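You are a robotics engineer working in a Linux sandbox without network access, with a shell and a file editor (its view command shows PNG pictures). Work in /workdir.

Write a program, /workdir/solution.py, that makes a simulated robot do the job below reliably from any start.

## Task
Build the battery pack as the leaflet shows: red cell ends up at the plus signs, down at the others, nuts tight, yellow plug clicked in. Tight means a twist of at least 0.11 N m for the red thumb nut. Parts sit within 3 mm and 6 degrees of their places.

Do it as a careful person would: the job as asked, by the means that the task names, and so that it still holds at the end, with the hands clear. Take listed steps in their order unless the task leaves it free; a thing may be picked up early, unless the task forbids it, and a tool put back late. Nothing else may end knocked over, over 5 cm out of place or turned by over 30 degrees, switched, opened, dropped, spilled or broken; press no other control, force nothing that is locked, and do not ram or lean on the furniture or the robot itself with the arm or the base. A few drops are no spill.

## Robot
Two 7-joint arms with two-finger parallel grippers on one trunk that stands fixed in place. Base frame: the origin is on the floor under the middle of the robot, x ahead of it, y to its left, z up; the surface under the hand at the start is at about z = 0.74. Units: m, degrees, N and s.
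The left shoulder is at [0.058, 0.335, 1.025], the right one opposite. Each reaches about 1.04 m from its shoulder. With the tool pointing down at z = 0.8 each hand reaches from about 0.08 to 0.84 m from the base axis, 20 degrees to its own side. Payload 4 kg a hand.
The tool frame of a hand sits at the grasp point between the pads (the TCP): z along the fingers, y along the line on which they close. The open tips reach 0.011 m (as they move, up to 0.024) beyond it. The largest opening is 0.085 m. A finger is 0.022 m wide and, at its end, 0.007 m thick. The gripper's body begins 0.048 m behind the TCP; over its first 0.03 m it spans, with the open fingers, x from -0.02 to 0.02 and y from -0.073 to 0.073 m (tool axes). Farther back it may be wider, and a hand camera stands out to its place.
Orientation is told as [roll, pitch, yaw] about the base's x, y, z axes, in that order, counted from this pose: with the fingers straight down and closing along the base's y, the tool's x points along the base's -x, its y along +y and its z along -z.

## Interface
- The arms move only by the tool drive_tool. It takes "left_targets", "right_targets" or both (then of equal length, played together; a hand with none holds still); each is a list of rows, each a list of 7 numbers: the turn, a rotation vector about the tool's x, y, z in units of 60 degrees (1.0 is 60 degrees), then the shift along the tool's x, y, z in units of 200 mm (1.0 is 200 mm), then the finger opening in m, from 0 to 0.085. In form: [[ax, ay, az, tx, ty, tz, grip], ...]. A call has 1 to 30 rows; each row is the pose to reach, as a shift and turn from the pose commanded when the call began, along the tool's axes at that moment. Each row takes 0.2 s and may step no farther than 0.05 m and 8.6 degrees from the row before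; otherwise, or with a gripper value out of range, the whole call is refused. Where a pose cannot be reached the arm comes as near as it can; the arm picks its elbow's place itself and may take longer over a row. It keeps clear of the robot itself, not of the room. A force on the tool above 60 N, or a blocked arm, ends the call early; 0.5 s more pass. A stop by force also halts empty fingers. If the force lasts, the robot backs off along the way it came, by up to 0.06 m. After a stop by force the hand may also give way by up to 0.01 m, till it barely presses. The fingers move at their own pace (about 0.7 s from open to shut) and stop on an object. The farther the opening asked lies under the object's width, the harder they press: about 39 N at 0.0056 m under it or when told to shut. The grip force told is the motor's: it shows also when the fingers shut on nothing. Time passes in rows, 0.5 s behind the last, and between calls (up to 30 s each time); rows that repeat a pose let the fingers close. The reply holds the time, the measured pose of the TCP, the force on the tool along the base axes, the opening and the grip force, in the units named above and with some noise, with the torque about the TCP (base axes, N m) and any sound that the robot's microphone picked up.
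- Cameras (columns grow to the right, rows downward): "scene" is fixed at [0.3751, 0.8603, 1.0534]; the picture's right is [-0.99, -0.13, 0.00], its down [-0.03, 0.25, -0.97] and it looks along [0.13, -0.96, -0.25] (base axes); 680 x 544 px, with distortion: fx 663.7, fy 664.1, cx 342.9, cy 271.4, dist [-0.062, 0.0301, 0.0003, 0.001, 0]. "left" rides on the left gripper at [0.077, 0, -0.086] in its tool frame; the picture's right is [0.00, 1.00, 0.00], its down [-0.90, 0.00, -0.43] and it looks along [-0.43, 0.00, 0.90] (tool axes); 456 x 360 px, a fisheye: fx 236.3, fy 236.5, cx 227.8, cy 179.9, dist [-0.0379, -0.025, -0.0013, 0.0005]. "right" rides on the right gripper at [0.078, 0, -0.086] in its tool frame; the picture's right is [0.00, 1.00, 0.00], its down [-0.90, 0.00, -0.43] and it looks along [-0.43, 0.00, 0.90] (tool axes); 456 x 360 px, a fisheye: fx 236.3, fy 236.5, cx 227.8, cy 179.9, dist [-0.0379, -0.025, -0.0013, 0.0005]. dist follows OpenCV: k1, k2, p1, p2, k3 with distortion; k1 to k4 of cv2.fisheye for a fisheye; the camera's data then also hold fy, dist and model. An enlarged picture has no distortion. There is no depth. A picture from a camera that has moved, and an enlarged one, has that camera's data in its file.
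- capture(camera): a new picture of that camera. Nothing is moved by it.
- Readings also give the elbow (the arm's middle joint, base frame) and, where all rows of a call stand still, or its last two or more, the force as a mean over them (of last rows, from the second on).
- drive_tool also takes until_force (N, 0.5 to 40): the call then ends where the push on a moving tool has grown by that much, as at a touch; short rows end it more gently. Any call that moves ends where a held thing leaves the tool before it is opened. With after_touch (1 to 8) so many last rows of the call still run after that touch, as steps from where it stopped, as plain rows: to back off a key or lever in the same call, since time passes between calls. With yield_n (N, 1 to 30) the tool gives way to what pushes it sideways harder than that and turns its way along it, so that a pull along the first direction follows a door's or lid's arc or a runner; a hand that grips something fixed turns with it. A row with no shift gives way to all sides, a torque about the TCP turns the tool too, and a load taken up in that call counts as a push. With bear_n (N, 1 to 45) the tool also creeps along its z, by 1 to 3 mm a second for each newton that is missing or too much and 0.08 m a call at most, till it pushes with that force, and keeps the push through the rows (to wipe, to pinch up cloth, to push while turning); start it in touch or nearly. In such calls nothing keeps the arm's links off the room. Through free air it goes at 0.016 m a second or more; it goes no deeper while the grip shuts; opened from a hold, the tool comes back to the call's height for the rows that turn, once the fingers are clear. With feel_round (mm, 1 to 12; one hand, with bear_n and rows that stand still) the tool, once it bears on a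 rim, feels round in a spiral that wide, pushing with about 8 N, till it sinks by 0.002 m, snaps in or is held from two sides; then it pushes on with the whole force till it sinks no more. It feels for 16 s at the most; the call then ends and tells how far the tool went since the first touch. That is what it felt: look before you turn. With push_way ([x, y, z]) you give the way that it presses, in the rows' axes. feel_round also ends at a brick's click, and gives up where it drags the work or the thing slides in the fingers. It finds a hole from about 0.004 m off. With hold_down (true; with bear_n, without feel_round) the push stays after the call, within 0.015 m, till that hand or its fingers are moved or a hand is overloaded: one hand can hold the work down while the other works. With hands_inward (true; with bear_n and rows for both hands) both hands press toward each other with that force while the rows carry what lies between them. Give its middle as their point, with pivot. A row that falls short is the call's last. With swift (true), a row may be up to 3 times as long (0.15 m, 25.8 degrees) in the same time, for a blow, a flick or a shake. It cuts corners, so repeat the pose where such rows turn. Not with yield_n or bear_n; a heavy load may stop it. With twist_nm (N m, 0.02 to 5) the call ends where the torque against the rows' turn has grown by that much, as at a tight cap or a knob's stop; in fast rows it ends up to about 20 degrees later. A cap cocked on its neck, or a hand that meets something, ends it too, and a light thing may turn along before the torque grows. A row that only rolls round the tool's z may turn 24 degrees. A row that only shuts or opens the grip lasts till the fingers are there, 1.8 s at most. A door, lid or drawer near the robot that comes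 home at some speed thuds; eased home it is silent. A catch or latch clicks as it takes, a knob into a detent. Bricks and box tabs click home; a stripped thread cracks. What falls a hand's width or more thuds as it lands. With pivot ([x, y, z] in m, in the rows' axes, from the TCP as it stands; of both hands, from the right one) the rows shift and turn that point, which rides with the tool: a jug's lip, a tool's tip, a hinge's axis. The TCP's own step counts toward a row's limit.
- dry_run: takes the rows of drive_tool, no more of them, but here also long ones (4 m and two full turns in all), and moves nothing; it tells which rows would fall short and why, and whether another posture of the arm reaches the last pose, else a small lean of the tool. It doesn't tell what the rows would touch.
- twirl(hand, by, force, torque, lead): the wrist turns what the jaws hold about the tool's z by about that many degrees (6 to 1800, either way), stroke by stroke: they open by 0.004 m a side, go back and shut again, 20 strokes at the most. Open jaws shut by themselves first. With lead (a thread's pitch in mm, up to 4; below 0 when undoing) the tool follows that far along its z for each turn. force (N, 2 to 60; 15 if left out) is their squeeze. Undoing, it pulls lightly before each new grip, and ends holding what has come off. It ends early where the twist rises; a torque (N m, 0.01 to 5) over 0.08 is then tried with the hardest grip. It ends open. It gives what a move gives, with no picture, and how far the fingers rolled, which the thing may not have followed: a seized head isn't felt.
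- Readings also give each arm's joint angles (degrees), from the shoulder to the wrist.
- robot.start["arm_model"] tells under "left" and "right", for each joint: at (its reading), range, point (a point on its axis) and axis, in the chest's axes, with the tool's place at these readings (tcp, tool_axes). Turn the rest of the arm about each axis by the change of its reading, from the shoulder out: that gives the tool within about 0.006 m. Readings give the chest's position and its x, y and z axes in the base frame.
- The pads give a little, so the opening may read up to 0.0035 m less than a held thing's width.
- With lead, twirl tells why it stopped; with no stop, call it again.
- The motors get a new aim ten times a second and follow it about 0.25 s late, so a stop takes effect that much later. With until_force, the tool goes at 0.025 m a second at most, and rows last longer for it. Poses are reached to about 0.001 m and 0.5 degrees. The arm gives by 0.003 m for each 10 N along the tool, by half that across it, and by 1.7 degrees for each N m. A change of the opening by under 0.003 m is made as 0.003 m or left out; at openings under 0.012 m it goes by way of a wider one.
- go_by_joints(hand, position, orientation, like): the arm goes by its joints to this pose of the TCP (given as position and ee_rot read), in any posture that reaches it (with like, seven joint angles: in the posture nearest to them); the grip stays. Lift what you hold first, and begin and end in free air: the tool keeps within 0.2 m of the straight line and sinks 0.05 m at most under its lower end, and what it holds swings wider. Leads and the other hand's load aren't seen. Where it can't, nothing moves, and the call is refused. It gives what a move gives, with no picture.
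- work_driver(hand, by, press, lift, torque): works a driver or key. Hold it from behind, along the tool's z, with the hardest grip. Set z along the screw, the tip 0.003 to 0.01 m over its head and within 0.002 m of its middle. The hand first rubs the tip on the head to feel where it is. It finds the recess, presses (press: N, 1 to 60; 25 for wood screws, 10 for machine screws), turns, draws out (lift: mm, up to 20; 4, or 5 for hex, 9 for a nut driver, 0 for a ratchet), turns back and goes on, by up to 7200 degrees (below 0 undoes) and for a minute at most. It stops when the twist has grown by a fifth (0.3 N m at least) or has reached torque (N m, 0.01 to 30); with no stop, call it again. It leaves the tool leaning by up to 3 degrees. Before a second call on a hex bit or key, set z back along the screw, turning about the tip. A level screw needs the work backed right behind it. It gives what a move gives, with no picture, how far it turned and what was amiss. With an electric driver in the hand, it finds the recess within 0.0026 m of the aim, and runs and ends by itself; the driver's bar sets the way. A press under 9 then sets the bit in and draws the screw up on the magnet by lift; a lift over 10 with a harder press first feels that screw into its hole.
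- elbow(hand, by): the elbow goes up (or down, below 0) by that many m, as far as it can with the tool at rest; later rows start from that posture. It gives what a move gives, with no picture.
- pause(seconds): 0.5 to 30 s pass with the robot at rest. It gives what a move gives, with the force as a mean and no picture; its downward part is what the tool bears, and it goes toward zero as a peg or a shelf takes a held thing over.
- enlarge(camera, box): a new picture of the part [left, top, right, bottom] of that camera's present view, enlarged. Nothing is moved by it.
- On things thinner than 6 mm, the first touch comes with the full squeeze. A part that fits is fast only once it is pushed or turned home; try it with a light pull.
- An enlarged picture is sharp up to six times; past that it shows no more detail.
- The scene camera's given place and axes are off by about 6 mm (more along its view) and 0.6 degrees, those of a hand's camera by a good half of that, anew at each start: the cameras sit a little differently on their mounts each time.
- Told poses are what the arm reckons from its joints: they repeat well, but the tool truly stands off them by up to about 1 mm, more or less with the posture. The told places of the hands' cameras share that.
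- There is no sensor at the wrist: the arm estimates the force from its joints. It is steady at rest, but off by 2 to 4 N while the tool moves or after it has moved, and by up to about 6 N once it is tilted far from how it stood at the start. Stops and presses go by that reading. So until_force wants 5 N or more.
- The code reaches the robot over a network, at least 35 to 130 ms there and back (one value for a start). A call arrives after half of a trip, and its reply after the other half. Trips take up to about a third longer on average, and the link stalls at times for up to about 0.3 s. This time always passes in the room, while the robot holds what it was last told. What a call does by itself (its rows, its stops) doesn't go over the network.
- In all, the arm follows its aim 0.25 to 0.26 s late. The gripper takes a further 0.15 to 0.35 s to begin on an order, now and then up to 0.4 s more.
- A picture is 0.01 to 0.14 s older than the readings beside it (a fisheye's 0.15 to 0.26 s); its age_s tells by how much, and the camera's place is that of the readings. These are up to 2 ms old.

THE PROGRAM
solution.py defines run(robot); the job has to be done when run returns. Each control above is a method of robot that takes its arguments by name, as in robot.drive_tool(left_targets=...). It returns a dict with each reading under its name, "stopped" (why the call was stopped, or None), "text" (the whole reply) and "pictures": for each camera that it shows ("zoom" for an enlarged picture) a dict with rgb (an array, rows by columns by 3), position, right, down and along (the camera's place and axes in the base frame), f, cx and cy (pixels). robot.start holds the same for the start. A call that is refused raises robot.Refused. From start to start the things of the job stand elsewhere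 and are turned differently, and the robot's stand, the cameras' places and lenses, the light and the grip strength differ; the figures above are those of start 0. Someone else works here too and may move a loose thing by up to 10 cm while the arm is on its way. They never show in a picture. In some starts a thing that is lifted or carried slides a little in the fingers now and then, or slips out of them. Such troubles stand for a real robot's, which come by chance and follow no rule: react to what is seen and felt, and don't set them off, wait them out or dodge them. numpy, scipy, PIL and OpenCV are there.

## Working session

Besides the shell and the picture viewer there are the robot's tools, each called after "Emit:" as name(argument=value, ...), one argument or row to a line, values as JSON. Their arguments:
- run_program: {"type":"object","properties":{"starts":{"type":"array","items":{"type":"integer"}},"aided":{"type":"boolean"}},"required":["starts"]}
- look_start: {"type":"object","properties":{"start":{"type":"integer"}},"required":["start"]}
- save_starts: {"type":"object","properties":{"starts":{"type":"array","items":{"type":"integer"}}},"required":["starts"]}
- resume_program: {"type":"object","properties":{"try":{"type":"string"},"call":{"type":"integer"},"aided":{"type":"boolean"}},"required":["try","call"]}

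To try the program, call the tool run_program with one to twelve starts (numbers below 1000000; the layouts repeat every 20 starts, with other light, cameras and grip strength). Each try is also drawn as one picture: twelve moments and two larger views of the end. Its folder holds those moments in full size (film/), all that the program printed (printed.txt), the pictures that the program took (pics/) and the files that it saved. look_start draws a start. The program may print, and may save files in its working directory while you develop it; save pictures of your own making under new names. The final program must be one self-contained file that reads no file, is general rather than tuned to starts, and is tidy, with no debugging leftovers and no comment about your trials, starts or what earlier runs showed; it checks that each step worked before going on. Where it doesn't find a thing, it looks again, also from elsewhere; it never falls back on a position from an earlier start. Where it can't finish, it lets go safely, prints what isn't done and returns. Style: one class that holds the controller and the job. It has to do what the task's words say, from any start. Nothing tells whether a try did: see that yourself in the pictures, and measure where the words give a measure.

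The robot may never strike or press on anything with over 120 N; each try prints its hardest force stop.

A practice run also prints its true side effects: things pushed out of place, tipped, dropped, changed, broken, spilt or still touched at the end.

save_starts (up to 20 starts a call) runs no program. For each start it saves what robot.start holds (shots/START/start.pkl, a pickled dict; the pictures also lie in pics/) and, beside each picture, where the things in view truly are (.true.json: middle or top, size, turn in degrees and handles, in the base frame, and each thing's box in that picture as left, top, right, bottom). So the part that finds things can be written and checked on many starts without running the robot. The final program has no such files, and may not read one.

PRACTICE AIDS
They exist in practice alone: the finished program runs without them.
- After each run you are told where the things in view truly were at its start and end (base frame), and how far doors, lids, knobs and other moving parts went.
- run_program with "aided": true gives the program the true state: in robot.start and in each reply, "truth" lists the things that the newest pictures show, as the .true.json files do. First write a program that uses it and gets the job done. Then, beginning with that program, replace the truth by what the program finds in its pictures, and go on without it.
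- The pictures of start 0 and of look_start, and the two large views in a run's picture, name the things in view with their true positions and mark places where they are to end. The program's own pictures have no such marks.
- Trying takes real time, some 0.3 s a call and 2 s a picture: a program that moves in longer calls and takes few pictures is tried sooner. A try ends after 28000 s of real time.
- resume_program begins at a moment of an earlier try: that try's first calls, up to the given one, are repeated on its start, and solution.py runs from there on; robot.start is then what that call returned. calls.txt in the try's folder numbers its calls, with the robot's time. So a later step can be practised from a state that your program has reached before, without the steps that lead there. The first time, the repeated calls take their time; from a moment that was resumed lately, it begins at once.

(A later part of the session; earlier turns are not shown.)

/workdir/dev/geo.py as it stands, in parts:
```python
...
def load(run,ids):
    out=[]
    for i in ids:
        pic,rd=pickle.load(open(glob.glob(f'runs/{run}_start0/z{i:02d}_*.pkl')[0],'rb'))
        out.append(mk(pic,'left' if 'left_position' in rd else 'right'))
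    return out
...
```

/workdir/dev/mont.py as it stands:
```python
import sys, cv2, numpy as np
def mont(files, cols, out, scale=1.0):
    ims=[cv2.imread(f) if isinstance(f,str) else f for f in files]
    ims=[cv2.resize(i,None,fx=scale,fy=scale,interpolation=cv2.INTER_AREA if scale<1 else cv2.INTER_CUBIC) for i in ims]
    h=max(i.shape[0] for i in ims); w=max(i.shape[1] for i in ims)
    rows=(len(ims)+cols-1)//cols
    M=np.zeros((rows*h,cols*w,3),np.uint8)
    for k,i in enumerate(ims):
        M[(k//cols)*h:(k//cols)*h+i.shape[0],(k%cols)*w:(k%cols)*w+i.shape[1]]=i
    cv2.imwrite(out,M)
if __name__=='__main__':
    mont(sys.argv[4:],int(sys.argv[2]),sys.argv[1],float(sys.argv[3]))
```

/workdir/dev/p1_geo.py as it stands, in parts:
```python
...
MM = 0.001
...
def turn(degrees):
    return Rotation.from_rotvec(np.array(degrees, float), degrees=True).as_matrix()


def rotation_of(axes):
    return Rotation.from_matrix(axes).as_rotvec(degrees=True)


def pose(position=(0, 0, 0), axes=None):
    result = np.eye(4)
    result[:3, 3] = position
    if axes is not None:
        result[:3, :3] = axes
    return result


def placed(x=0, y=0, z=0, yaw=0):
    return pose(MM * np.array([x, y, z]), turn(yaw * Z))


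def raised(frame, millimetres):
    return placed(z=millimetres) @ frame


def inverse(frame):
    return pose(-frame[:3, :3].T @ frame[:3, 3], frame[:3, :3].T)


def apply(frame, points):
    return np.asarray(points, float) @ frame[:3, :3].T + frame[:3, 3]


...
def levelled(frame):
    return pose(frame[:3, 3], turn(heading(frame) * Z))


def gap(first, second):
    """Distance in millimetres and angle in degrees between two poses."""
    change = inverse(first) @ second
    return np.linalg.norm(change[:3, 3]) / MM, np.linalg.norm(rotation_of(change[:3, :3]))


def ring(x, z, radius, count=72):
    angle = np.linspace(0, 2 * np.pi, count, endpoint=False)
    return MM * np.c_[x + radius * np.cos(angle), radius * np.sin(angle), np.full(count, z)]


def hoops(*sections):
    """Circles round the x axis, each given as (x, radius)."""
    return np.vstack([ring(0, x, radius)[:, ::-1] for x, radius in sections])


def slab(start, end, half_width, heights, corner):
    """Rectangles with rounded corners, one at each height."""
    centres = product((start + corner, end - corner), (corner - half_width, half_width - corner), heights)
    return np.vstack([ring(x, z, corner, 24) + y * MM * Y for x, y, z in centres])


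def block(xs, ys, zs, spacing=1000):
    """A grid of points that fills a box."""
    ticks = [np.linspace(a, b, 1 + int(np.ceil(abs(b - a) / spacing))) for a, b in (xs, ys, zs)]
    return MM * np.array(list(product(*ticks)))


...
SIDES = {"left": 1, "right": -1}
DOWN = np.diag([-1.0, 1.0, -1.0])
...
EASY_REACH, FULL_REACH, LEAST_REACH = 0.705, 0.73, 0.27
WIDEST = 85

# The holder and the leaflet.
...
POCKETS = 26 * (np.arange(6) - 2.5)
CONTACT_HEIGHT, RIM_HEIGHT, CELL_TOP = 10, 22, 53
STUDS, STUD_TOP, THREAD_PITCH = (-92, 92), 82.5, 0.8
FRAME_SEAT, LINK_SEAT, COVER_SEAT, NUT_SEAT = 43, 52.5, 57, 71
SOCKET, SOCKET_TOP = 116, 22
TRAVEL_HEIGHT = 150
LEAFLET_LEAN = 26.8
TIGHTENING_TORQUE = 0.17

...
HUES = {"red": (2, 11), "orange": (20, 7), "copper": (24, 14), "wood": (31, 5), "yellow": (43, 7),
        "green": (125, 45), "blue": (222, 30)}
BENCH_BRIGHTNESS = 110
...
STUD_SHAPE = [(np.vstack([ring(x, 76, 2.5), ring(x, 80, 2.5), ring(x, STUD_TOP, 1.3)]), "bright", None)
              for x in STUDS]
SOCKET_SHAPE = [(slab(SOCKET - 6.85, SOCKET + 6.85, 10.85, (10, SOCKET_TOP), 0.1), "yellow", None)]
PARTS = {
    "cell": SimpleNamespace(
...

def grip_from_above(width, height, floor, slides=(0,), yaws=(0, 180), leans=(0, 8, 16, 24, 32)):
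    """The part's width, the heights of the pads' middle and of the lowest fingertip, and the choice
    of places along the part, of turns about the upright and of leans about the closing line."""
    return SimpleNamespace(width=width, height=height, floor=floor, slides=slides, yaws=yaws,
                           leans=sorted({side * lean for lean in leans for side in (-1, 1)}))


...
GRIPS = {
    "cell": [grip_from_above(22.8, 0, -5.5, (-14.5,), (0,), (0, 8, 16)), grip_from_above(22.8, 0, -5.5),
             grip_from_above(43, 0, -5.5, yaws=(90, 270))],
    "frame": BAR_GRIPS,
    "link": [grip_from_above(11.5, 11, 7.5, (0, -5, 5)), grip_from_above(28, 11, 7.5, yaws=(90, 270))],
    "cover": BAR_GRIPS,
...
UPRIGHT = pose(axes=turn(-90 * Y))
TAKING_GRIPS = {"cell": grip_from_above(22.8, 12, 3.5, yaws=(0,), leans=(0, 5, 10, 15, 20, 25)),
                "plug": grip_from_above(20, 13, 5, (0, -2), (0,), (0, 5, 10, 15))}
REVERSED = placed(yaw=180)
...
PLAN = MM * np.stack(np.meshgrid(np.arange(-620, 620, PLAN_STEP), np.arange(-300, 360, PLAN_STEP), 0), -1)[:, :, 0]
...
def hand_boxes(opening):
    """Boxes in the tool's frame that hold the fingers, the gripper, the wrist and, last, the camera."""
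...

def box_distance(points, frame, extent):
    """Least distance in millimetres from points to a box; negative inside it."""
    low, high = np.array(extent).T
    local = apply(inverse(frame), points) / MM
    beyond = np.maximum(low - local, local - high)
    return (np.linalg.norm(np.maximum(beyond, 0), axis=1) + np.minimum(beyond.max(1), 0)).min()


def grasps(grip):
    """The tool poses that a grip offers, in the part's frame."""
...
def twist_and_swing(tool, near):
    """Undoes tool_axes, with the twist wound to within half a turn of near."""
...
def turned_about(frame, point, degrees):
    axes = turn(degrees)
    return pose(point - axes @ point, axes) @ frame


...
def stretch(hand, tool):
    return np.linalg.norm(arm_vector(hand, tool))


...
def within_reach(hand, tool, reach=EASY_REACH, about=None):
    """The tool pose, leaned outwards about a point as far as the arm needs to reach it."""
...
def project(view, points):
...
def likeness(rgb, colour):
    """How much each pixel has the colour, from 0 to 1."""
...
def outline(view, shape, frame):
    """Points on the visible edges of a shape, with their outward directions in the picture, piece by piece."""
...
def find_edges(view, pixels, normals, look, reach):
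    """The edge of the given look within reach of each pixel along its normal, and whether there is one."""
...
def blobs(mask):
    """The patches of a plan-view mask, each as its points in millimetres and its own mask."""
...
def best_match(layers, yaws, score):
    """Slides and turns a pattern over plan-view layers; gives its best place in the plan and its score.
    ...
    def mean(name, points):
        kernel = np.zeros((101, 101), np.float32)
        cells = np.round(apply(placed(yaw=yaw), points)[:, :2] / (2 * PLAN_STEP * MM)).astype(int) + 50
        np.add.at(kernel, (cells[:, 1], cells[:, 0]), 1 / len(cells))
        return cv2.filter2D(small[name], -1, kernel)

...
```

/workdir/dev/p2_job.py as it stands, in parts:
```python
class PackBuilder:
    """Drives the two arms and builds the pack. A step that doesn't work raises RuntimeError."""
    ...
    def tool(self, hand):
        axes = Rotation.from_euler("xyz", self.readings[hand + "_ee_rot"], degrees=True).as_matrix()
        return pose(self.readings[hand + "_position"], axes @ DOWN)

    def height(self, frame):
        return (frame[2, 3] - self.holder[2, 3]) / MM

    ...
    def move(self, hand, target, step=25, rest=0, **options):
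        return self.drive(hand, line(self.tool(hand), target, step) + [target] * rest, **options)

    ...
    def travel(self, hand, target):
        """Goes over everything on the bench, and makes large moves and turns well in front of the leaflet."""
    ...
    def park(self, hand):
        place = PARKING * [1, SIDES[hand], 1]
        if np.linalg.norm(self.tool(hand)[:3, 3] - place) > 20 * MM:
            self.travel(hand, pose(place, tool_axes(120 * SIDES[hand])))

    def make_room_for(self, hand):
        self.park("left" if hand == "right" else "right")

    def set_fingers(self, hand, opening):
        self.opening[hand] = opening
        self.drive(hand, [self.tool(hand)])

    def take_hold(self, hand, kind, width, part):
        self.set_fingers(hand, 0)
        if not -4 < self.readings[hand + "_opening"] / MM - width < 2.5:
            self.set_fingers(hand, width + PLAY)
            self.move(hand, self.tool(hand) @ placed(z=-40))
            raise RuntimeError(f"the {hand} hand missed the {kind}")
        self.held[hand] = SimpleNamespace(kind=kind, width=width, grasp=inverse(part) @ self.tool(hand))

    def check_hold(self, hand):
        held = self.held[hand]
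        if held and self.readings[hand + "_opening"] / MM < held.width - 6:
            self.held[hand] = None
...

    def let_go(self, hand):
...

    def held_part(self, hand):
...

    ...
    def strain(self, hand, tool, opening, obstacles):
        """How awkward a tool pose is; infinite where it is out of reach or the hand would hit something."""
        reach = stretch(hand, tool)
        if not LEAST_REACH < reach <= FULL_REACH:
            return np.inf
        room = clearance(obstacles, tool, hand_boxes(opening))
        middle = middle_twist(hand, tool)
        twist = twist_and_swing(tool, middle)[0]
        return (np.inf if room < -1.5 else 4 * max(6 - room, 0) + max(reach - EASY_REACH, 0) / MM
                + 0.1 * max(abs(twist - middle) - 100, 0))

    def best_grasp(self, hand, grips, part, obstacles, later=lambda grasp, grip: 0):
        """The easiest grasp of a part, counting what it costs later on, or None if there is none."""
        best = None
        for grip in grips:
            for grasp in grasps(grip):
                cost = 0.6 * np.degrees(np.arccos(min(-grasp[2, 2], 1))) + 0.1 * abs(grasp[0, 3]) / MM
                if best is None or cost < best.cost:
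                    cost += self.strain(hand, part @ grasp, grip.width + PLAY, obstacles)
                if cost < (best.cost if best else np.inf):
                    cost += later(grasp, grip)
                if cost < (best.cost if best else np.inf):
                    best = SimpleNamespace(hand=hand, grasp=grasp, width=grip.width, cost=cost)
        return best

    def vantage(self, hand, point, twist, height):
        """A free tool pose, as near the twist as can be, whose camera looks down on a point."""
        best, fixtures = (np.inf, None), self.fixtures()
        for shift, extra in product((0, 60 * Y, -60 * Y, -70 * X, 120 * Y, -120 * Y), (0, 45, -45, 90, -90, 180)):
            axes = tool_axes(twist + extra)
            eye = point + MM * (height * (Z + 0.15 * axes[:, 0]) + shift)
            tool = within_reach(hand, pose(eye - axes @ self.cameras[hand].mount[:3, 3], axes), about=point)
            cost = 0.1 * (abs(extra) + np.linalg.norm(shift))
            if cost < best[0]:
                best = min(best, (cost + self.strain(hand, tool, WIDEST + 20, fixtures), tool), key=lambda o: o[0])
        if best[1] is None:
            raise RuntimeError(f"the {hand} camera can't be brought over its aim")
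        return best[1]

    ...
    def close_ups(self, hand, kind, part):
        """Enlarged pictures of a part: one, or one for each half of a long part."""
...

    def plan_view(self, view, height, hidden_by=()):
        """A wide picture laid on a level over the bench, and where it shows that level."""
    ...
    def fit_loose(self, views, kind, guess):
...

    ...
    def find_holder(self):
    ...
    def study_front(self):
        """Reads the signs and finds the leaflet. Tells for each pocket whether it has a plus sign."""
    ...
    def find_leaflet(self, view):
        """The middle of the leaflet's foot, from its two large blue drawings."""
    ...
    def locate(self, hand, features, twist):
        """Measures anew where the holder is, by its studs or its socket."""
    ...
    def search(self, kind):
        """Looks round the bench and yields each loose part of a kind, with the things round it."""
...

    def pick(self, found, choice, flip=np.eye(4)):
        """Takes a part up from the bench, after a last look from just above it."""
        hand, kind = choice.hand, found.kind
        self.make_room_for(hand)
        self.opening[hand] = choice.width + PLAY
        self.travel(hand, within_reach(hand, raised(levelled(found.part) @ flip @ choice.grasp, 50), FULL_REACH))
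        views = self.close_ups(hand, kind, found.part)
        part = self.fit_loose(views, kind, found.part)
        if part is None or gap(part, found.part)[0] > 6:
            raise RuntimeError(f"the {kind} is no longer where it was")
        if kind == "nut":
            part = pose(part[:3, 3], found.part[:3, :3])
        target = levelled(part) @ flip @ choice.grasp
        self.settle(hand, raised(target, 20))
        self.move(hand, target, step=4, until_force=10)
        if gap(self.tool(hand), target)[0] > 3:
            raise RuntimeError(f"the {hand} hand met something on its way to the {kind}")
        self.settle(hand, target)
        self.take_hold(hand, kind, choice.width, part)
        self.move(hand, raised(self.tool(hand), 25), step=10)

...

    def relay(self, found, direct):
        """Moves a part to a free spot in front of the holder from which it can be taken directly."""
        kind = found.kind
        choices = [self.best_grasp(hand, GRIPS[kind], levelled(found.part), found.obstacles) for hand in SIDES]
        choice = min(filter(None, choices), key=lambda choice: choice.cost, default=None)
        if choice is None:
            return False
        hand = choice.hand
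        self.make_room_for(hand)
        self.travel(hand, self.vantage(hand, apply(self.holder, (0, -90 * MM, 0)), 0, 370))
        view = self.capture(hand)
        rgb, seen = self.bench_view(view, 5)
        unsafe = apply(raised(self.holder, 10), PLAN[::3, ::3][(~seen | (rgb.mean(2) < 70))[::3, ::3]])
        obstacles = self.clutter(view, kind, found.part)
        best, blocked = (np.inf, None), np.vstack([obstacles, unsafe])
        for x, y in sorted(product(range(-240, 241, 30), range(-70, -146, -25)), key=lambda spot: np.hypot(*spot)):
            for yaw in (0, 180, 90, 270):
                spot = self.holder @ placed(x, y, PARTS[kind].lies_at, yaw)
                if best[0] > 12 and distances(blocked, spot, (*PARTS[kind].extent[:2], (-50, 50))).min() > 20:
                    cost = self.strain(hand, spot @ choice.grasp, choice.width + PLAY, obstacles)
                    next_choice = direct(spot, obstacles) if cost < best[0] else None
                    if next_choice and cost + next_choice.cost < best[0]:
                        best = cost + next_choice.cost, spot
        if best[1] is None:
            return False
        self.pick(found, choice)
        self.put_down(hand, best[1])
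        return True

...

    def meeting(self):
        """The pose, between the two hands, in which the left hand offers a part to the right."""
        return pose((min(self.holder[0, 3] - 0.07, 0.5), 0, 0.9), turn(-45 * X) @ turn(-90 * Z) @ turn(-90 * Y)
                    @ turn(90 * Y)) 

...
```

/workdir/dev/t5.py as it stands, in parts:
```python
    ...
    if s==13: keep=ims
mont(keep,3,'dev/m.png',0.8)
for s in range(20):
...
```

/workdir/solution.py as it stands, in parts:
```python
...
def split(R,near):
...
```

```bash
cd /workdir && python3 - <<'E'
s=open('dev/p1_geo.py').read()
a=s.index('PARTS = {'); b=s.index('def grip_from_above')
s=s[:a]+'''

def part_kind(**facts):
    """What is known of a kind of part.

    side is the hand that looks for it first. colour, area (square mm), seen_at (height) and middle
    (along x) tell how it shows in a plan view, and doubts which turns that leaves open. lies_at is
    the height of its origin, give or take rise. quality is the share of its outline that has to
    fit. stroke is how far it is lowered after it first meets the pack.
    """
    return SimpleNamespace(**{"middle": 0, "doubts": (0,), "lies_at": 0, "rise": 1, "quality": 0.4, **facts})


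BAR = ((-101, 101), (-18, 18), (0, 14))
PARTS = {
    "cell": part_kind(
        side="left", colour="green", area=(330, 1400), seen_at=19, middle=-5, doubts=(0, 180), lies_at=17, rise=4,
        stroke=12, extent=((-22, 22), (-11.5, 11.5), (-11.5, 11.5)),
        shape=[(hoops((-21, 10.7), (-20.5, 11.2), (11, 11.2)), "green", None),
               (hoops((11, 11.2), (20.5, 11.2), (21, 10.7)), "red", None),
               (hoops((21.7, 5)), "bare", X), (hoops((-21, 9.5)), "bare", -X)]),
    "frame": part_kind(
        side="right", seen_at=12, stroke=STUD_TOP - FRAME_SEAT, extent=BAR,
        shape=[(ring(x, 14, 2.9), "any", Z) for x in STUDS] + [(ring(x, 14, 12), "any", Z) for x in POCKETS]
        + [(slab(-101, 101, 18, [14], 4), "any", Z)]),
    "link": part_kind(
        side="right", colour="orange", area=(400, 1600), seen_at=8, stroke=6,
        extent=((-23.5, 23.5), (-10.5, 10.5), (0, 15)),
        shape=[(slab(-23.55, 23.55, 10.55, (5.1, 6.5), 10.5), "copper", None),
               (slab(-13.8, 13.8, 5.75, (6.5, 14.6), 0.8), "copper", None)]
        + [(np.vstack([ring(x, 1, 10.55), ring(x, 6.5, 10.55)]), "copper", None) for x in (-13, 13)]),
    "cover": part_kind(
        side="right", colour="blue", area=(3500, 13000), seen_at=12, stroke=STUD_TOP - COVER_SEAT, extent=BAR,
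        shape=[(slab(-101, 101, 18, (11, 14), 4), "blue", None), (slab(-55, 55, 10, [14], 0.1), "bare", Z)]
        + [(ring(x, 14, 2.9), "any", Z) for x in STUDS]),
    "nut": part_kind(
        side="left", colour="red", area=(100, 520), seen_at=8, stroke=2, extent=((-8, 8), (-8, 8), (0, 13)),
        shape=[(np.vstack([ring(0, 3, 8), ring(0, 13, 8)]), "red", None), (ring(0, 13, 2.7), "dark", Z)]),
    "plug": part_kind(
        side="left", colour="yellow", area=(280, 1200), seen_at=6, middle=5, doubts=range(0, 360, 45), lies_at=6,
        rise=2, stroke=12, extent=((-12, 27), (-10, 10), (-6, 6)),
        shape=[(slab(-12, 0, 8, (-4, 4), 0.3), "yellow", None),
               (np.vstack([slab(0, 20, 10, (-5, 5), 0.8), slab(0.8, 19.2, 9.2, (-5.8, 5.8), 0.8)]), "yellow", None)]),
}
CLUTTER_HEIGHTS = {"green": 24, "red": 13, "orange": 14, "blue": 14, "yellow": 12, "wood": 10}


'''+s[b:]
s=s.replace('''WIDEST = 85
''','''WIDEST, PLAY = 85, 10
PARKING = np.array([0.38, 0.43, 1.0])
FINGER_ROW = 222
''')
s=s.replace('''LEAFLET_LEAN = 26.8
''','''HOLDER_SCORE = 1.0
HOLDER_POINTS = np.vstack([block((-140, 140), (-35, 35), (6, 6), 5), block((-104, 128), (-21, 21), (12, 12), 5),
                           block((-80, 123), (-16, 16), (RIM_HEIGHT, RIM_HEIGHT), 5)]
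                          + [block((x - 2.5, x + 2.5), (-2.5, 2.5), (20, STUD_TOP), 6) for x in STUDS])
# The leaflet's usual distance from the holder, the middles of its drawings, and the space to keep out of.
LEAFLET_DISTANCE = 135
LEAFLET_DRAWINGS = np.array([(-104, 31, 61), (95, 22, 44)])
LEAFLET_POINTS = np.vstack([block((-222, 222), (-12, -12), (0, 275), 12)]
                           + [block((x, x), (0, 240), (0, 275), 14) for x in (-222, 222)])
LEAFLET_POINTS[:, 1] += 0.505 * LEAFLET_POINTS[:, 2]
''')
s=s.replace('''def box_distance(points, frame, extent):
    """Least distance in millimetres from points to a box; negative inside it."""
    low, high = np.array(extent).T
    local = apply(inverse(frame), points) / MM
    beyond = np.maximum(low - local, local - high)
    return (np.linalg.norm(np.maximum(beyond, 0), axis=1) + np.minimum(beyond.max(1), 0)).min()
''','''def distances(points, frame, extent):
    """Distances in millimetres from points to a box; negative inside it."""
    low, high = np.array(extent).T
    local = apply(inverse(frame), points) / MM
    beyond = np.maximum(low - local, local - high)
    return np.linalg.norm(np.maximum(beyond, 0), axis=1) + np.minimum(beyond.max(1), 0)


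def clearance(points, tool, opening):
    """Millimetres between the hand and the nearest of the points, as far as they are close."""
    near = points[distances(points, tool, ((-44, 100), (-90, 90), (-310, 24))) < 10]
    return min(distances(near, tool, box).min(initial=10) for box in hand_boxes(opening))
''')
s+='''

def match_holder(rgb, seen):
    """The holder in a plan view: a dark bar on a bright plate, with the yellow socket at its end."""
    def score(mean):
        contrast = mean("light", plate) - mean("light", bar)
        return (contrast + 2 * mean("yellow", socket) - 4 * mean("blue", bar)) * (mean("seen", bar) > 0.95)

    bar, socket = block((-100, 100), (-12, 12), (0, 0), 3), block((110, 126), (-10, 10), (0, 0), 3)
    plate = np.vstack([block((-135, 135), (25 * side, 31 * side), (0, 0), 3) for side in (-1, 1)]
                      + [block((-135, -113), (-22, 22), (0, 0), 3)])
    layers = {"light": np.log(rgb.mean(2) + 8), "seen": seen, "yellow": likeness(rgb, "yellow"),
              "blue": likeness(rgb, "blue")}
    return best_match(layers, range(-20, 21, 2), score)


def match_frame(rgb, seen):
    """The frame in a plan view: a colourless bar that is darker than the bench on all four sides."""
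    def score(mean):
        sides = [mean("light", block((-95, 95), (y, 1.2 * y), (0, 0), 3)) for y in (-27, 27)]
        ends = [mean("light", block((x, 1.06 * x), (-15, 15), (0, 0), 3)) for x in (-109, 109)]
        around = (np.minimum(*sides) + np.minimum(*ends)) / 2
        return np.minimum(around, np.minimum(*sides)) - mean("light", bar) - mean("coloured", bar)

    bar = block((-99, 99), (-16, 16), (0, 0), 3)
    coloured = np.max([likeness(rgb, colour) for colour in HUES], axis=0)
    light = np.log(np.clip(np.where(seen & (coloured < 0.5), rgb.mean(2), BENCH_BRIGHTNESS), 45, BENCH_BRIGHTNESS))
    return best_match({"light": light, "coloured": coloured}, range(0, 180, 4), score)
'''
open('dev/p1_geo.py','w').write(s)

j=open('dev/p2_job.py').read()
j=j.replace("clearance(obstacles, tool, hand_boxes(opening))","clearance(obstacles, tool, opening)")
j=j.replace('''    def take_hold(self, hand, kind, width, part):
        self.set_fingers(hand, 0)
        if not -4 < self.readings[hand + "_opening"] / MM - width < 2.5:
            self.set_fingers(hand, width + PLAY)
            self.move(hand, self.tool(hand) @ placed(z=-40))
            raise RuntimeError(f"the {hand} hand missed the {kind}")
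        self.held[hand] = SimpleNamespace(kind=kind, width=width, grasp=inverse(part) @ self.tool(hand))
''','''    def take_hold(self, kind, choice):
        hand = choice.hand
        self.set_fingers(hand, 0)
        if not -4 < self.readings[hand + "_opening"] / MM - choice.width < 2.5:
            self.set_fingers(hand, choice.width + PLAY)
            self.move(hand, self.tool(hand) @ placed(z=-40))
            raise RuntimeError(f"the {hand} hand missed the {kind}")
        self.held[hand] = SimpleNamespace(kind=kind, width=choice.width, grasp=choice.grasp)
''')
a=j.index('    def best_grasp'); b=j.index('    def vantage')
j=j[:a]+'''    def best_grasp(self, hand, grips, part, obstacles, later=None, stance=np.eye(4)):
        """The easiest grasp of a part, or None if there is none.

        The grips are meant for the part in the given stance. later(grasp, width) is the cost of what follows.
        """
        best, least = None, np.inf
        for grip in grips:
            for grasp in grasps(grip):
                cost = 0.6 * np.degrees(np.arccos(min(-grasp[2, 2], 1))) + 0.1 * abs(grasp[0, 3]) / MM
                grasp = stance @ grasp
                if cost < least:
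                    cost += self.strain(hand, part @ grasp, grip.width + PLAY, obstacles)
                if cost < least and later:
                    cost += later(grasp, grip.width)
                if cost < least:
                    best, least = SimpleNamespace(hand=hand, grasp=grasp, width=grip.width, cost=cost), cost
        return best

    def placing(self, hand, kind, seat, grasp, width):
        """The cost of setting a part on its seat with a grasp, and the easier way round to do it."""
        options, fixtures = [], self.fixtures()
        for yaw in (0, 180):
            option = turned_about(seat, seat[:3, 3], yaw * Z)
            tools = [raised(self.holder @ option @ grasp, above) for above in (0, PARTS[kind].stroke + 4)]
            options.append((sum(self.strain(hand, tool, width + PLAY, fixtures) for tool in tools), option))
        return min(options, key=lambda option: option[0])

'''+j[b:]
a=j.index('    def pick(self'); b=j.index('    def relay')
j=j[:a]+'''    def pick(self, found, choice):
        """Takes a part up from the bench, after a last look from just above it."""
        hand, kind = choice.hand, found.kind
        self.make_room_for(hand)
        self.opening[hand] = choice.width + PLAY
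        self.travel(hand, within_reach(hand, raised(levelled(found.part) @ choice.grasp, 50), FULL_REACH))
        part = self.fit_loose(self.close_ups(hand, kind, found.part), kind, found.part)
        if part is None or gap(part, found.part)[0] > 6:
            raise RuntimeError(f"the {kind} is no longer where it was")
        target = levelled(part) @ choice.grasp
        self.settle(hand, raised(target, 20))
        self.move(hand, target, step=4, until_force=10)
        if gap(self.tool(hand), target)[0] > 3:
            raise RuntimeError(f"the {hand} hand met something on its way to the {kind}")
        self.settle(hand, target)
        self.take_hold(kind, choice)
        self.move(hand, raised(self.tool(hand), 25), step=10)

    def fetch(self, hand, kind, later=None, stance=np.eye(4)):
        """Takes up a part in its grip for assembly, after moving it to a better spot if need be."""
        def direct(part, obstacles):
            return self.best_grasp(hand, GRIPS[kind][:1], levelled(part), obstacles, later, stance)

        for _ in range(3):
            for found in self.search(kind):
                choice = direct(found.part, found.obstacles)
                if choice:
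                    return self.pick(found, choice)
                if self.relay(found, direct):
                    break
            else:
                break
        raise RuntimeError(f"no {kind} was found that can be picked up")

'''+j[b:]
a=j.index('    def meeting')
j=j[:a]+'''    def fetch_upright(self, kind, seat):
        """The left hand picks a part up and offers it to the right, which takes the end that is to be on top."""
        stance = REVERSED if seat[2, 0] < 0 else np.eye(4)
        meeting = pose((min(self.holder[0, 3] - 0.07, 0.5), 0, 0.9), turn(-90 * Z) @ turn(-45 * Y)) @ stance
        taking = self.best_grasp("right", [TAKING_GRIPS[kind]], meeting, self.fixtures(),
                                 lambda grasp, width: self.placing("right", kind, seat, grasp, width)[0],
                                 stance @ inverse(UPRIGHT))
        if taking is None:
            raise RuntimeError(f"the {kind}'s place is out of reach")
        if not self.held["left"]:
            self.fetch("left", kind, stance=stance)
        self.park("right")
        self.travel("left", meeting @ self.held["left"].grasp)
        part = self.measure_held("left")
        self.opening["right"] = taking.width + 18
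        self.travel("right", part @ taking.grasp @ placed(z=-70))
        self.move("right", part @ taking.grasp @ placed(z=-35), rest=3)
        part, quality = fit(self.close_ups("right", kind, part), PARTS[kind].shape, part, (2, 2, 2, 2, 2, 2))
        self.check_hold("left")
        if quality < PARTS[kind].quality:
            raise RuntimeError(f"the right hand doesn't see the offered {kind}")
        target = part @ taking.grasp
        self.settle("right", target @ placed(z=-22))
        if self.move("right", target, step=4, until_force=10):
            self.move("right", target @ placed(z=-70))
            raise RuntimeError(f"the right hand met something on its way to the offered {kind}")
        self.settle("right", target)
        self.take_hold(kind, taking)
        self.let_go("left")
        self.move("left", self.tool("left") @ placed(z=-70))
        self.park("left")

    # Assembling.

    def line_up(self, hand, kind, seat, features):
        """Measures holder and held part, and brings the part to just above where it meets the pack."""
        held = self.held[hand]
        self.make_room_for(hand)
        if kind != "nut":
            seat = self.placing(hand, kind, seat, held.grasp, held.width)[1]
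        self.locate(hand, features, twist_and_swing(self.holder @ seat @ held.grasp, 0)[0])
        self.measure_held(hand)
        goal, stroke = self.holder @ seat, PARTS[kind].stroke
        self.travel(hand, within_reach(hand, raised(goal @ held.grasp, stroke + 15), FULL_REACH))
        self.settle(hand, raised(goal @ held.grasp, stroke + 3))
        return goal

    def lower(self, hand, goal, above, force=10):
        """Lowers the held part till it is so far above its goal or touches; tells how far above it is."""
        self.move(hand, raised(goal @ self.held[hand].grasp, above), step=3, until_force=force)
        return self.height(self.held_part(hand)) - self.height(goal)

    def withdraw(self, hand):
        self.move(hand, within_reach(hand, raised(self.tool(hand), 45), FULL_REACH), step=10, rest=3)

    def set_in(self, kind, seat):
        goal = self.line_up("right", kind, seat, STUD_SHAPE)
        short = self.lower("right", goal, -3)
        print("short", kind, short)
        self.let_go("right")
        self.withdraw("right")

    def screw_on(self, hand, seat):
        held = self.held[hand]
        twist = 120 * SIDES[hand]
        seat = turned_about(seat, seat[:3, 3], (twist - twist_and_swing(self.holder @ seat @ held.grasp, 0)[0]) * Z)
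        goal = self.line_up(hand, "nut", seat, [STUD_SHAPE[int(seat[0, 3] > 0)]])
        print("short nut", self.lower(hand, goal, -3, 8))
        self.held[hand] = None
        for _ in range(5):
            reply = self.call("twirl", hand=hand, by=1800, lead=THREAD_PITCH, torque=TIGHTENING_TORQUE)
            print(reply["stopped"], [l for l in reply["text"].split("\\n") if not l.startswith(("left_", "right_", "chest"))], self.height(self.tool(hand)))
            if reply["stopped"]:
                break
        self.set_fingers(hand, 30)
        self.withdraw(hand)

    def plug_in(self, seat):
        goal = self.line_up("right", "plug", seat, SOCKET_SHAPE)
        for force in (10, 20, 30):
            print("short plug", self.lower("right", goal, -12, force), self.readings["text"])
            if "click" in self.readings["text"]:
                break
        self.let_go("right")
        self.withdraw("right")

    def install(self, kind, seat):
        if kind == "nut":
            top = self.holder @ seat @ next(grasps(GRIPS["nut"][0]))
            hand = "left" if stretch("left", top) < max(stretch("right", top), EASY_REACH) else "right"
            if not self.held[hand]:
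                self.fetch(hand, kind)
            self.screw_on(hand, seat)
        else:
            if not self.held["right"] and kind in TAKING_GRIPS:
                self.fetch_upright(kind, seat)
            elif not self.held["right"]:
                self.fetch("right", kind, lambda grasp, width: self.placing("right", kind, seat, grasp, width)[0])
            if kind == "plug":
                self.plug_in(seat)
            else:
                self.set_in(kind, seat)
        self.pack = np.vstack([self.pack, apply(seat, block(*PARTS[kind].extent, 6))])

    def steps(self, plus):
        """The leaflet's steps: each part with its seat in the holder's frame."""
        middle = CONTACT_HEIGHT + 21
        return ([("cell", placed(x, 0, middle) @ UPRIGHT) for x, sign in zip(POCKETS, plus) if sign]
                + [("cell", placed(x, 0, middle + 0.8) @ UPRIGHT @ REVERSED) for x, sign in zip(POCKETS, plus) if not sign]
                + [("frame", placed(z=FRAME_SEAT))]
                + [("link", placed(x, 0, LINK_SEAT)) for x in POCKETS.reshape(3, 2).mean(1)]
                + [("cover", placed(z=COVER_SEAT))]
                + [("nut", placed(x, 0, STUD_TOP - 2)) for x in STUDS]
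                + [("plug", placed(SOCKET, 0, SOCKET_TOP) @ UPRIGHT)])

    def prepare(self):
        self.find_holder()
        plus = self.study_front()
        for hand in ("right", "left"):
            self.calibrate(hand)
        return self.steps(plus)

    def build(self):
        for kind, seat in self.prepare():
            for _ in range(4):
                try:
                    self.install(kind, seat)
                    break
                except RuntimeError as trouble:
                    print("Trouble:", trouble)
            else:
                return
        for hand in SIDES:
            self.park(hand)


def run(robot):
    PackBuilder(robot).build()
'''
open('dev/p2_job.py','w').write(j)
E
cat > dev/tail.py <<'E'


# ---- DEV ----
import pickle, os, sys, time, traceback
np.set_printoptions(precision=2, suppress=True, linewidth=200)
LOG = open('log.txt', 'w', buffering=1)
def log(*a): print(*a, file=LOG)
def fmt(T): return '[%s | %s]' % (' '.join('%.2f' % v for v in T[:3, 3] / MM), ' '.join('%.1f' % v for v in rotation_of(T[:3, :3])))
DEV = None
_fit = fit
def fit(views, shape, start, slack, axes=np.eye(3), reaches=(24, 16, 8, 4, 3)):
    r = _fit(views, shape, start, slack, axes, reaches)
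    name = next((k for k, p in PARTS.items() if p.shape is shape), 'feat')
    who = sys._getframe(1).f_code.co_name
    log('   fit', who, name, [v['n'] for v in views], 'q %.2f' % r[1], fmt(r[0]), 'd', fmt(inverse(start) @ r[0]))
    DEV.fits.append((who, name, [v['n'] for v in views], shape, start, slack, axes, reaches, r))
    return r
_print = print
def print(*a, **k):
    if 'file' in k: return _print(*a, **k)
    _print(*a, **k); _print('PRINT', *a, file=LOG)
class Dev(PackBuilder):
    def __init__(s, robot):
        global DEV; DEV = s
        s.n = 0; s.fits = []; s.views = {}; s.states = {}
        super().__init__(robot)
    def call(s, control, **a):
        s.n += 1; r = super().call(control, **a)
        odd = [l for l in r['text'].split('\n') if l and not l.startswith(('left_', 'right_', 'chest', 't:')) and 'allow a turn' not in l]
        if control not in ('capture', 'enlarge'):
            h = a.get('hand') or ('left' if 'left_targets' in a else 'right')
            f = sys._getframe(1); names = []
            while f and f.f_code.co_name not in ('build', 'run', 'install'): names.append(f.f_code.co_name); f = f.f_back
            if f is None or True: log('%d t%.0f' % (s.n, r['t']), '<'.join(n for n in names if n not in ('drive', 'move', '<lambda>', 'wrapped'))[:50], h[0], len(a.get(h + '_targets', [])), (np.array(r[h + '_position']) * 1000).round(1), r[h + '_ee_rot'], 'F', r[h + '_contact_force'], 'o%.1f' % (r[h + '_opening'] * 1000), 'j4 %.0f j7 %.0f' % (r[h + '_joint angles'][3], r[h + '_joint angles'][6]), [o[:400] for o in odd] or '')
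        return r
    def view(s, hand, picture):
        v = super().view(hand, picture); v['n'] = s.n
        s.views[s.n] = {**{k: x for k, x in v.items() if k not in ('smooth', 'rgb')}, 'hand': hand, 'gains': np.array(s.cameras[hand].gains), 'tool': s.tool(hand), 'holder': s.holder, 'leaflet': s.leaflet, 'pack': s.pack}
        return v
    def settle(s, hand, target):
        try: super().settle(hand, target)
        finally: log('   settled %.2f mm %.2f deg' % gap(s.tool(hand), target))
    def calibrate(s, hand):
        try: super().calibrate(hand)
        finally: log('CAL', hand, fmt(s.cameras[hand].correction), 'holder', fmt(s.holder), s.cameras[hand].gains)
    def pick(s, found, choice):
        log('PICK', found.kind, fmt(found.part), choice.hand, 'cost %.1f' % choice.cost, fmt(choice.grasp @ pose(axes=DOWN))); super().pick(found, choice)
    def spot(s, view, kind):
        r = super().spot(view, kind); log('   spot', kind, view['n'], [fmt(g) for g in r]); return r
    def measure_held(s, hand, *a, **k):
        r = super().measure_held(hand, *a, **k); log('   held', fmt(pose(axes=DOWN) @ inverse(s.held[hand].grasp))); return r
    def install(s, kind, seat, *a):
        s.states[s.n] = pickle.dumps(dict(opening=s.opening, held=s.held, holder=s.holder, leaflet=s.leaflet, pack=s.pack, cams={h: (c.correction, c.gains, c.mount, {k: (v if k != 'rgb' else v.shape) for k, v in c.lens.items()}) for h, c in s.cameras.items()}, todo=s.todo, index=next(i for i, (k, q) in enumerate(s.todo) if q is seat)))
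        log('=== STEP', kind, fmt(seat), 'after call', s.n, 'cpu %.0f' % time.process_time()); return super().install(kind, seat, *a)
    def prepare(s):
        if RESUME:
            st = pickle.loads(RESUME[1]); s.n = RESUME[0]
            for k in ('opening', 'held', 'holder', 'leaflet', 'pack'): setattr(s, k, st[k])
            for h, (c, g, m, lens) in st['cams'].items(): s.cameras[h] = SimpleNamespace(correction=c, gains=g, mount=m, lens={**lens, 'rgb': np.zeros(lens['rgb'])})
            s.todo = s.steps([True, False] * 3); return s.todo[st['index']:STOP]
        s.todo = super().prepare(); return s.todo[:STOP]
def run(robot):
    if RESUME:
        lens = dict(position=np.zeros(3), right=X, down=Y, along=Z)
        robot.start['pictures'] = {h: lens for h in SIDES}
    d = Dev(robot)
    try: d.build()
    except Exception: log(traceback.format_exc()); raise
    finally: pickle.dump((d.views, d.fits, d.states), open('dev.pkl', 'wb'))
E
cat > dev/build.py <<'E'
"""python3 dev/build.py [final] [stop=N] [resume=RUN:CALL]"""
import sys,pickle,glob
opt=dict(a.split('=') if '=' in a else (a,1) for a in sys.argv[1:])
s=open('dev/p1_geo.py').read()+open('dev/p2_job.py').read()
if 'final' not in opt:
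    res=None
    if 'resume' in opt:
        r,c=opt['resume'].split(':'); st=pickle.load(open(glob.glob(f'runs/{r}*/dev.pkl')[0],'rb'))[2]; res=(int(c),st[int(c)])
    s+=open('dev/tail.py').read()+'\nSTOP=%r\nRESUME=%r\n'%(int(opt['stop']) if 'stop' in opt else None,res)
open('solution.py','w').write(s)
compile(s,'solution.py','exec')
E
python3 dev/build.py stop=0 && python3 -c "
import sys; sys.path.insert(0,'.')
import os; os.chdir('/tmp')
sys.path.insert(0,'/workdir'); import solution"
```

```text
(no output)
```

Emit:
run_program(
  starts=[0],
)

```text
start 0: the program crashed; ended at 21 s after 15 calls; force stops 0; side effects: none; picture: runs/006_start0/film.png
truly, at the start (base frame, m): green cell middle [0.493, 0.286, 0.759], turned -98.0 degrees; green cell middle [0.487, 0.245, 0.759], turned -98.0 degrees; green cell middle [0.482, 0.203, 0.759], turned -98.0 degrees; green cell middle [0.476, 0.162, 0.759], turned -98.0 degrees; green cell middle [0.47, 0.12, 0.759], turned -98.0 degrees; green cell middle [0.464, 0.078, 0.759], turned -98.0 degrees; grey cell frame middle [0.446, -0.28, 0.747], turned -78.0 degrees; copper link middle [0.687, 0.019, 0.748], turned 4.0 degrees; copper link middle [0.73, -0.351, 0.748], turned 39.0 degrees; copper link middle [0.48, 0.009, 0.748], turned 22.0 degrees; blue pack cover middle [0.576, -0.319, 0.747], turned -99.0 degrees; red thumb nut middle [0.599, 0.343, 0.746], turned 83.0 degrees; red thumb nut middle [0.709, 0.273, 0.746], turned 20.0 degrees; yellow arming plug middle [0.564, 0.188, 0.746], turned -127.0 degrees; cell board middle [0.479, 0.182, 0.745], turned -98.0 degrees; plug rest middle [0.632, 0.186, 0.746], turned -95.0 degrees
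truly, at the end (base frame, m): green cell middle [0.493, 0.286, 0.759], turned -98.0 degrees; green cell middle [0.487, 0.245, 0.759], turned -98.0 degrees; green cell middle [0.482, 0.203, 0.759], turned -98.0 degrees; green cell middle [0.476, 0.162, 0.759], turned -98.0 degrees; green cell middle [0.47, 0.12, 0.759], turned -98.0 degrees; green cell middle [0.464, 0.078, 0.759], turned -98.0 degrees; grey cell frame middle [0.446, -0.28, 0.747], turned -78.0 degrees; copper link middle [0.687, 0.019, 0.748], turned 4.0 degrees; copper link middle [0.73, -0.351, 0.748], turned 39.0 degrees; copper link middle [0.48, 0.009, 0.748], turned 22.0 degrees; blue pack cover middle [0.576, -0.319, 0.747], turned -99.0 degrees; red thumb nut middle [0.599, 0.343, 0.746], turned 83.0 degrees; red thumb nut middle [0.709, 0.273, 0.746], turned 20.0 degrees; yellow arming plug middle [0.564, 0.188, 0.746], turned -127.0 degrees; cell holder middle [0.602, -0.034, 0.784], turned -95.0 degrees; plug rest middle [0.632, 0.186, 0.746], turned -95.0 degrees
Traceback (most recent call last):
  File "solution.py", line 1181, in run
    try: d.build()
         ~~~~~~~^^
  File "solution.py", line 1100, in build
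    for kind, seat in self.prepare():
                      ~~~~~~~~~~~~^^
  File "solution.py", line 1175, in prepare
    s.todo = super().prepare(); return s.todo[:STOP]
             ~~~~~~~~~~~~~~~^^
  File "solution.py", line 1094, in prepare
    plus = self.study_front()
  File "solution.py", line 793, in study_front
    raise RuntimeError("the signs or the leaflet weren't made out")
RuntimeError: the signs or the leaflet weren't made out
```

```bash
cd /workdir && wc -l dev/p1_geo.py dev/p2_job.py && cat runs/006_start0/log.txt | head -20; ls runs/006_start0 runs/006_start0/pics
cat > dev/dv.py <<'E'
import sys,glob,pickle,cv2,numpy as np
sys.path.insert(0,'dev')
from mont import mont
exec(open('dev/p1_geo.py').read()+open('dev/p2_job.py').read())
np.set_printoptions(precision=2,suppress=True,linewidth=200)
def fmt(T): return '[%s | %s]' % (' '.join('%.2f' % v for v in T[:3, 3] / MM), ' '.join('%.1f' % v for v in rotation_of(T[:3, :3])))
class Run:
    def __init__(s,r):
        s.dir=glob.glob(f'runs/{r}*')[0]; s.views,s.fits,s.states=pickle.load(open(s.dir+'/dev.pkl','rb'))
    def view(s,n):
        v=dict(s.views[n]); f=[x for x in glob.glob(s.dir+'/pics/%03d_*.png'%n)]
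        v['rgb']=cv2.imread(f[0])[:,:,::-1].copy(); v['smooth']=cv2.GaussianBlur((v['rgb']*v['gains']).astype('float32'),(0,0),0.7); return v
    def builder(s,n):
        b=PackBuilder.__new__(PackBuilder); v=s.views[n]; b.holder,b.leaflet,b.pack=v['holder'],v['leaflet'],v['pack']; return b
def show(rgb): return np.ascontiguousarray((255*np.clip(rgb/255.,0,1)**0.75).astype('uint8')[:,:,::-1])
def overlay(v,shape,T,text=''):
    im=show(v['rgb']*v['gains'])
    for P,N,c in outline(v,shape,T):
        px=project(v,apply(T,P)); e,ok=find_edges(v,px,N,c,3); good=ok&(np.abs(((px-e)*N).sum(1))<1.3)
        for q,g in zip(px,good): cv2.circle(im,tuple(np.round(q).astype(int)),1,(255,255,0) if g else (255,0,255),-1)
    cv2.putText(im,text,(4,16),0,0.5,(0,255,255),1); return im
if __name__=='__main__':
    r=Run(sys.argv[1]); ims=[]
    for n in map(int,sys.argv[2:]):
        F=[f for f in r.fits if n in f[2]]; v=r.view(n)
        if F:
            f=max(F,key=lambda f:f[-1][1]); ims.append(overlay(v,f[3],f[-1][0],'%d %s %s q%.2f'%(n,f[0],f[1],f[-1][1])))
        else:
            ims.append(show(v['rgb']*v['gains'])); cv2.putText(ims[-1],str(n),(4,16),0,0.5,(0,255,255),1)
    mont(ims,min(4,len(ims)),'dev/m.png',0.9)
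E
python3 - <<'E'
import sys; sys.path.insert(0,'dev')
from dv import *
r=Run('006'); print(list(r.views))
ims=[]
for n in (3,6):
    v=r.view(n); b=r.builder(n); rgb,seen=b.plan_view(v,12); p,s=match_holder(rgb,seen&(apply(b.holder, PLAN)[..., 0] < 0.84)); print(fmt(b.holder@p),s,v['gains'])
    ims+=[show(v['rgb']),show(rgb*(0.5+0.5*seen[...,None]))[::-1]]
b=r.builder(7); v=r.view(6); print(b.find_leaflet(v))
for d in LEAFLET_DRAWINGS:
    rgb,seen=b.plan_view(v,d[2]); print([(p.mean(0),len(p)*2.25) for p,_ in blobs((likeness(rgb,'blue')>0.5)&seen)])
ims.append(show(r.view(7)['rgb']))
mont(ims,2,'dev/m.png',0.9)
E
```

```text
  493 dev/p1_geo.py
  621 dev/p2_job.py
 1114 total
1 t5 travel<park<make_room_for<find_holder<prepare<prep l 22 [ 379.6  430.1 1000.1] [-0.1, -0.1, 119.9] F [1.4, -0.2, -0.8] o85.3 j4 108 j7 76 
2 t8 travel<find_holder<prepare<prepare r 11 [ 460.   -29.6 1030.3] [0.1, -15.2, 0.0] F [-0.5, 1.9, -3.8] o85.3 j4 87 j7 115 
4 t12 travel<study_front<prepare<prepare r 11 [540.8 -13.6 899.4] [0.1, -10.0, -5.9] F [0.1, 3.2, -1.1] o85.3 j4 80 j7 111 
8 t15 travel<study_front<prepare<prepare r 7 [521.6 -58.6 930. ] [-0.4, -9.8, -5.9] F [-0.6, 2.9, -1.3] o85.3 j4 86 j7 114 
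12 t19 travel<study_front<prepare<prepare r 10 [561.4  36.5 880.3] [0.2, -10.0, -6.0] F [-2.5, 2.7, -0.5] o85.3 j4 70 j7 111 
Traceback (most recent call last):
  File "solution.py", line 1181, in run
    try: d.build()
         ~~~~~~~^^
  File "solution.py", line 1100, in build
    for kind, seat in self.prepare():
                      ~~~~~~~~~~~~^^
  File "solution.py", line 1175, in prepare
    s.todo = super().prepare(); return s.todo[:STOP]
             ~~~~~~~~~~~~~~~^^
  File "solution.py", line 1094, in prepare
    plus = self.study_front()
  File "solution.py", line 793, in study_front
    raise RuntimeError("the signs or the leaflet weren't made out")
RuntimeError: the signs or the leaflet weren't made out
runs/006_start0:
calls.txt
dev.pkl
film
film.png
log.txt
pics
printed.txt
solution.py

runs/006_start0/pics:
000_left.json
000_left.png
000_right.json
000_right.png
000_scene.json
000_scene.png
004_right.json
004_right.png
007_right.json
007_right.png
008_right.json
008_right.png
009_zoom.json
009_zoom.png
011_right.json
011_right.png
012_right.json
012_right.png
013_zoom.json
013_zoom.png
016_right.json
016_right.png
017_right.json
017_right.png
018_zoom.json
018_zoom.png
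[3, 5, 6, 7, 9, 10, 11, 13, 14, 15]Traceback (most recent call last):
  File "<stdin>", line 6, in <module>
  File "/workdir/dev/dv.py", line 12, in view
    v['rgb']=cv2.imread(f[0])[:,:,::-1].copy(); v['smooth']=cv2.GaussianBlur((v['rgb']*v['gains']).astype('float32'),(0,0),0.7); return v
                        ~^^^
IndexError: list index out of range
```

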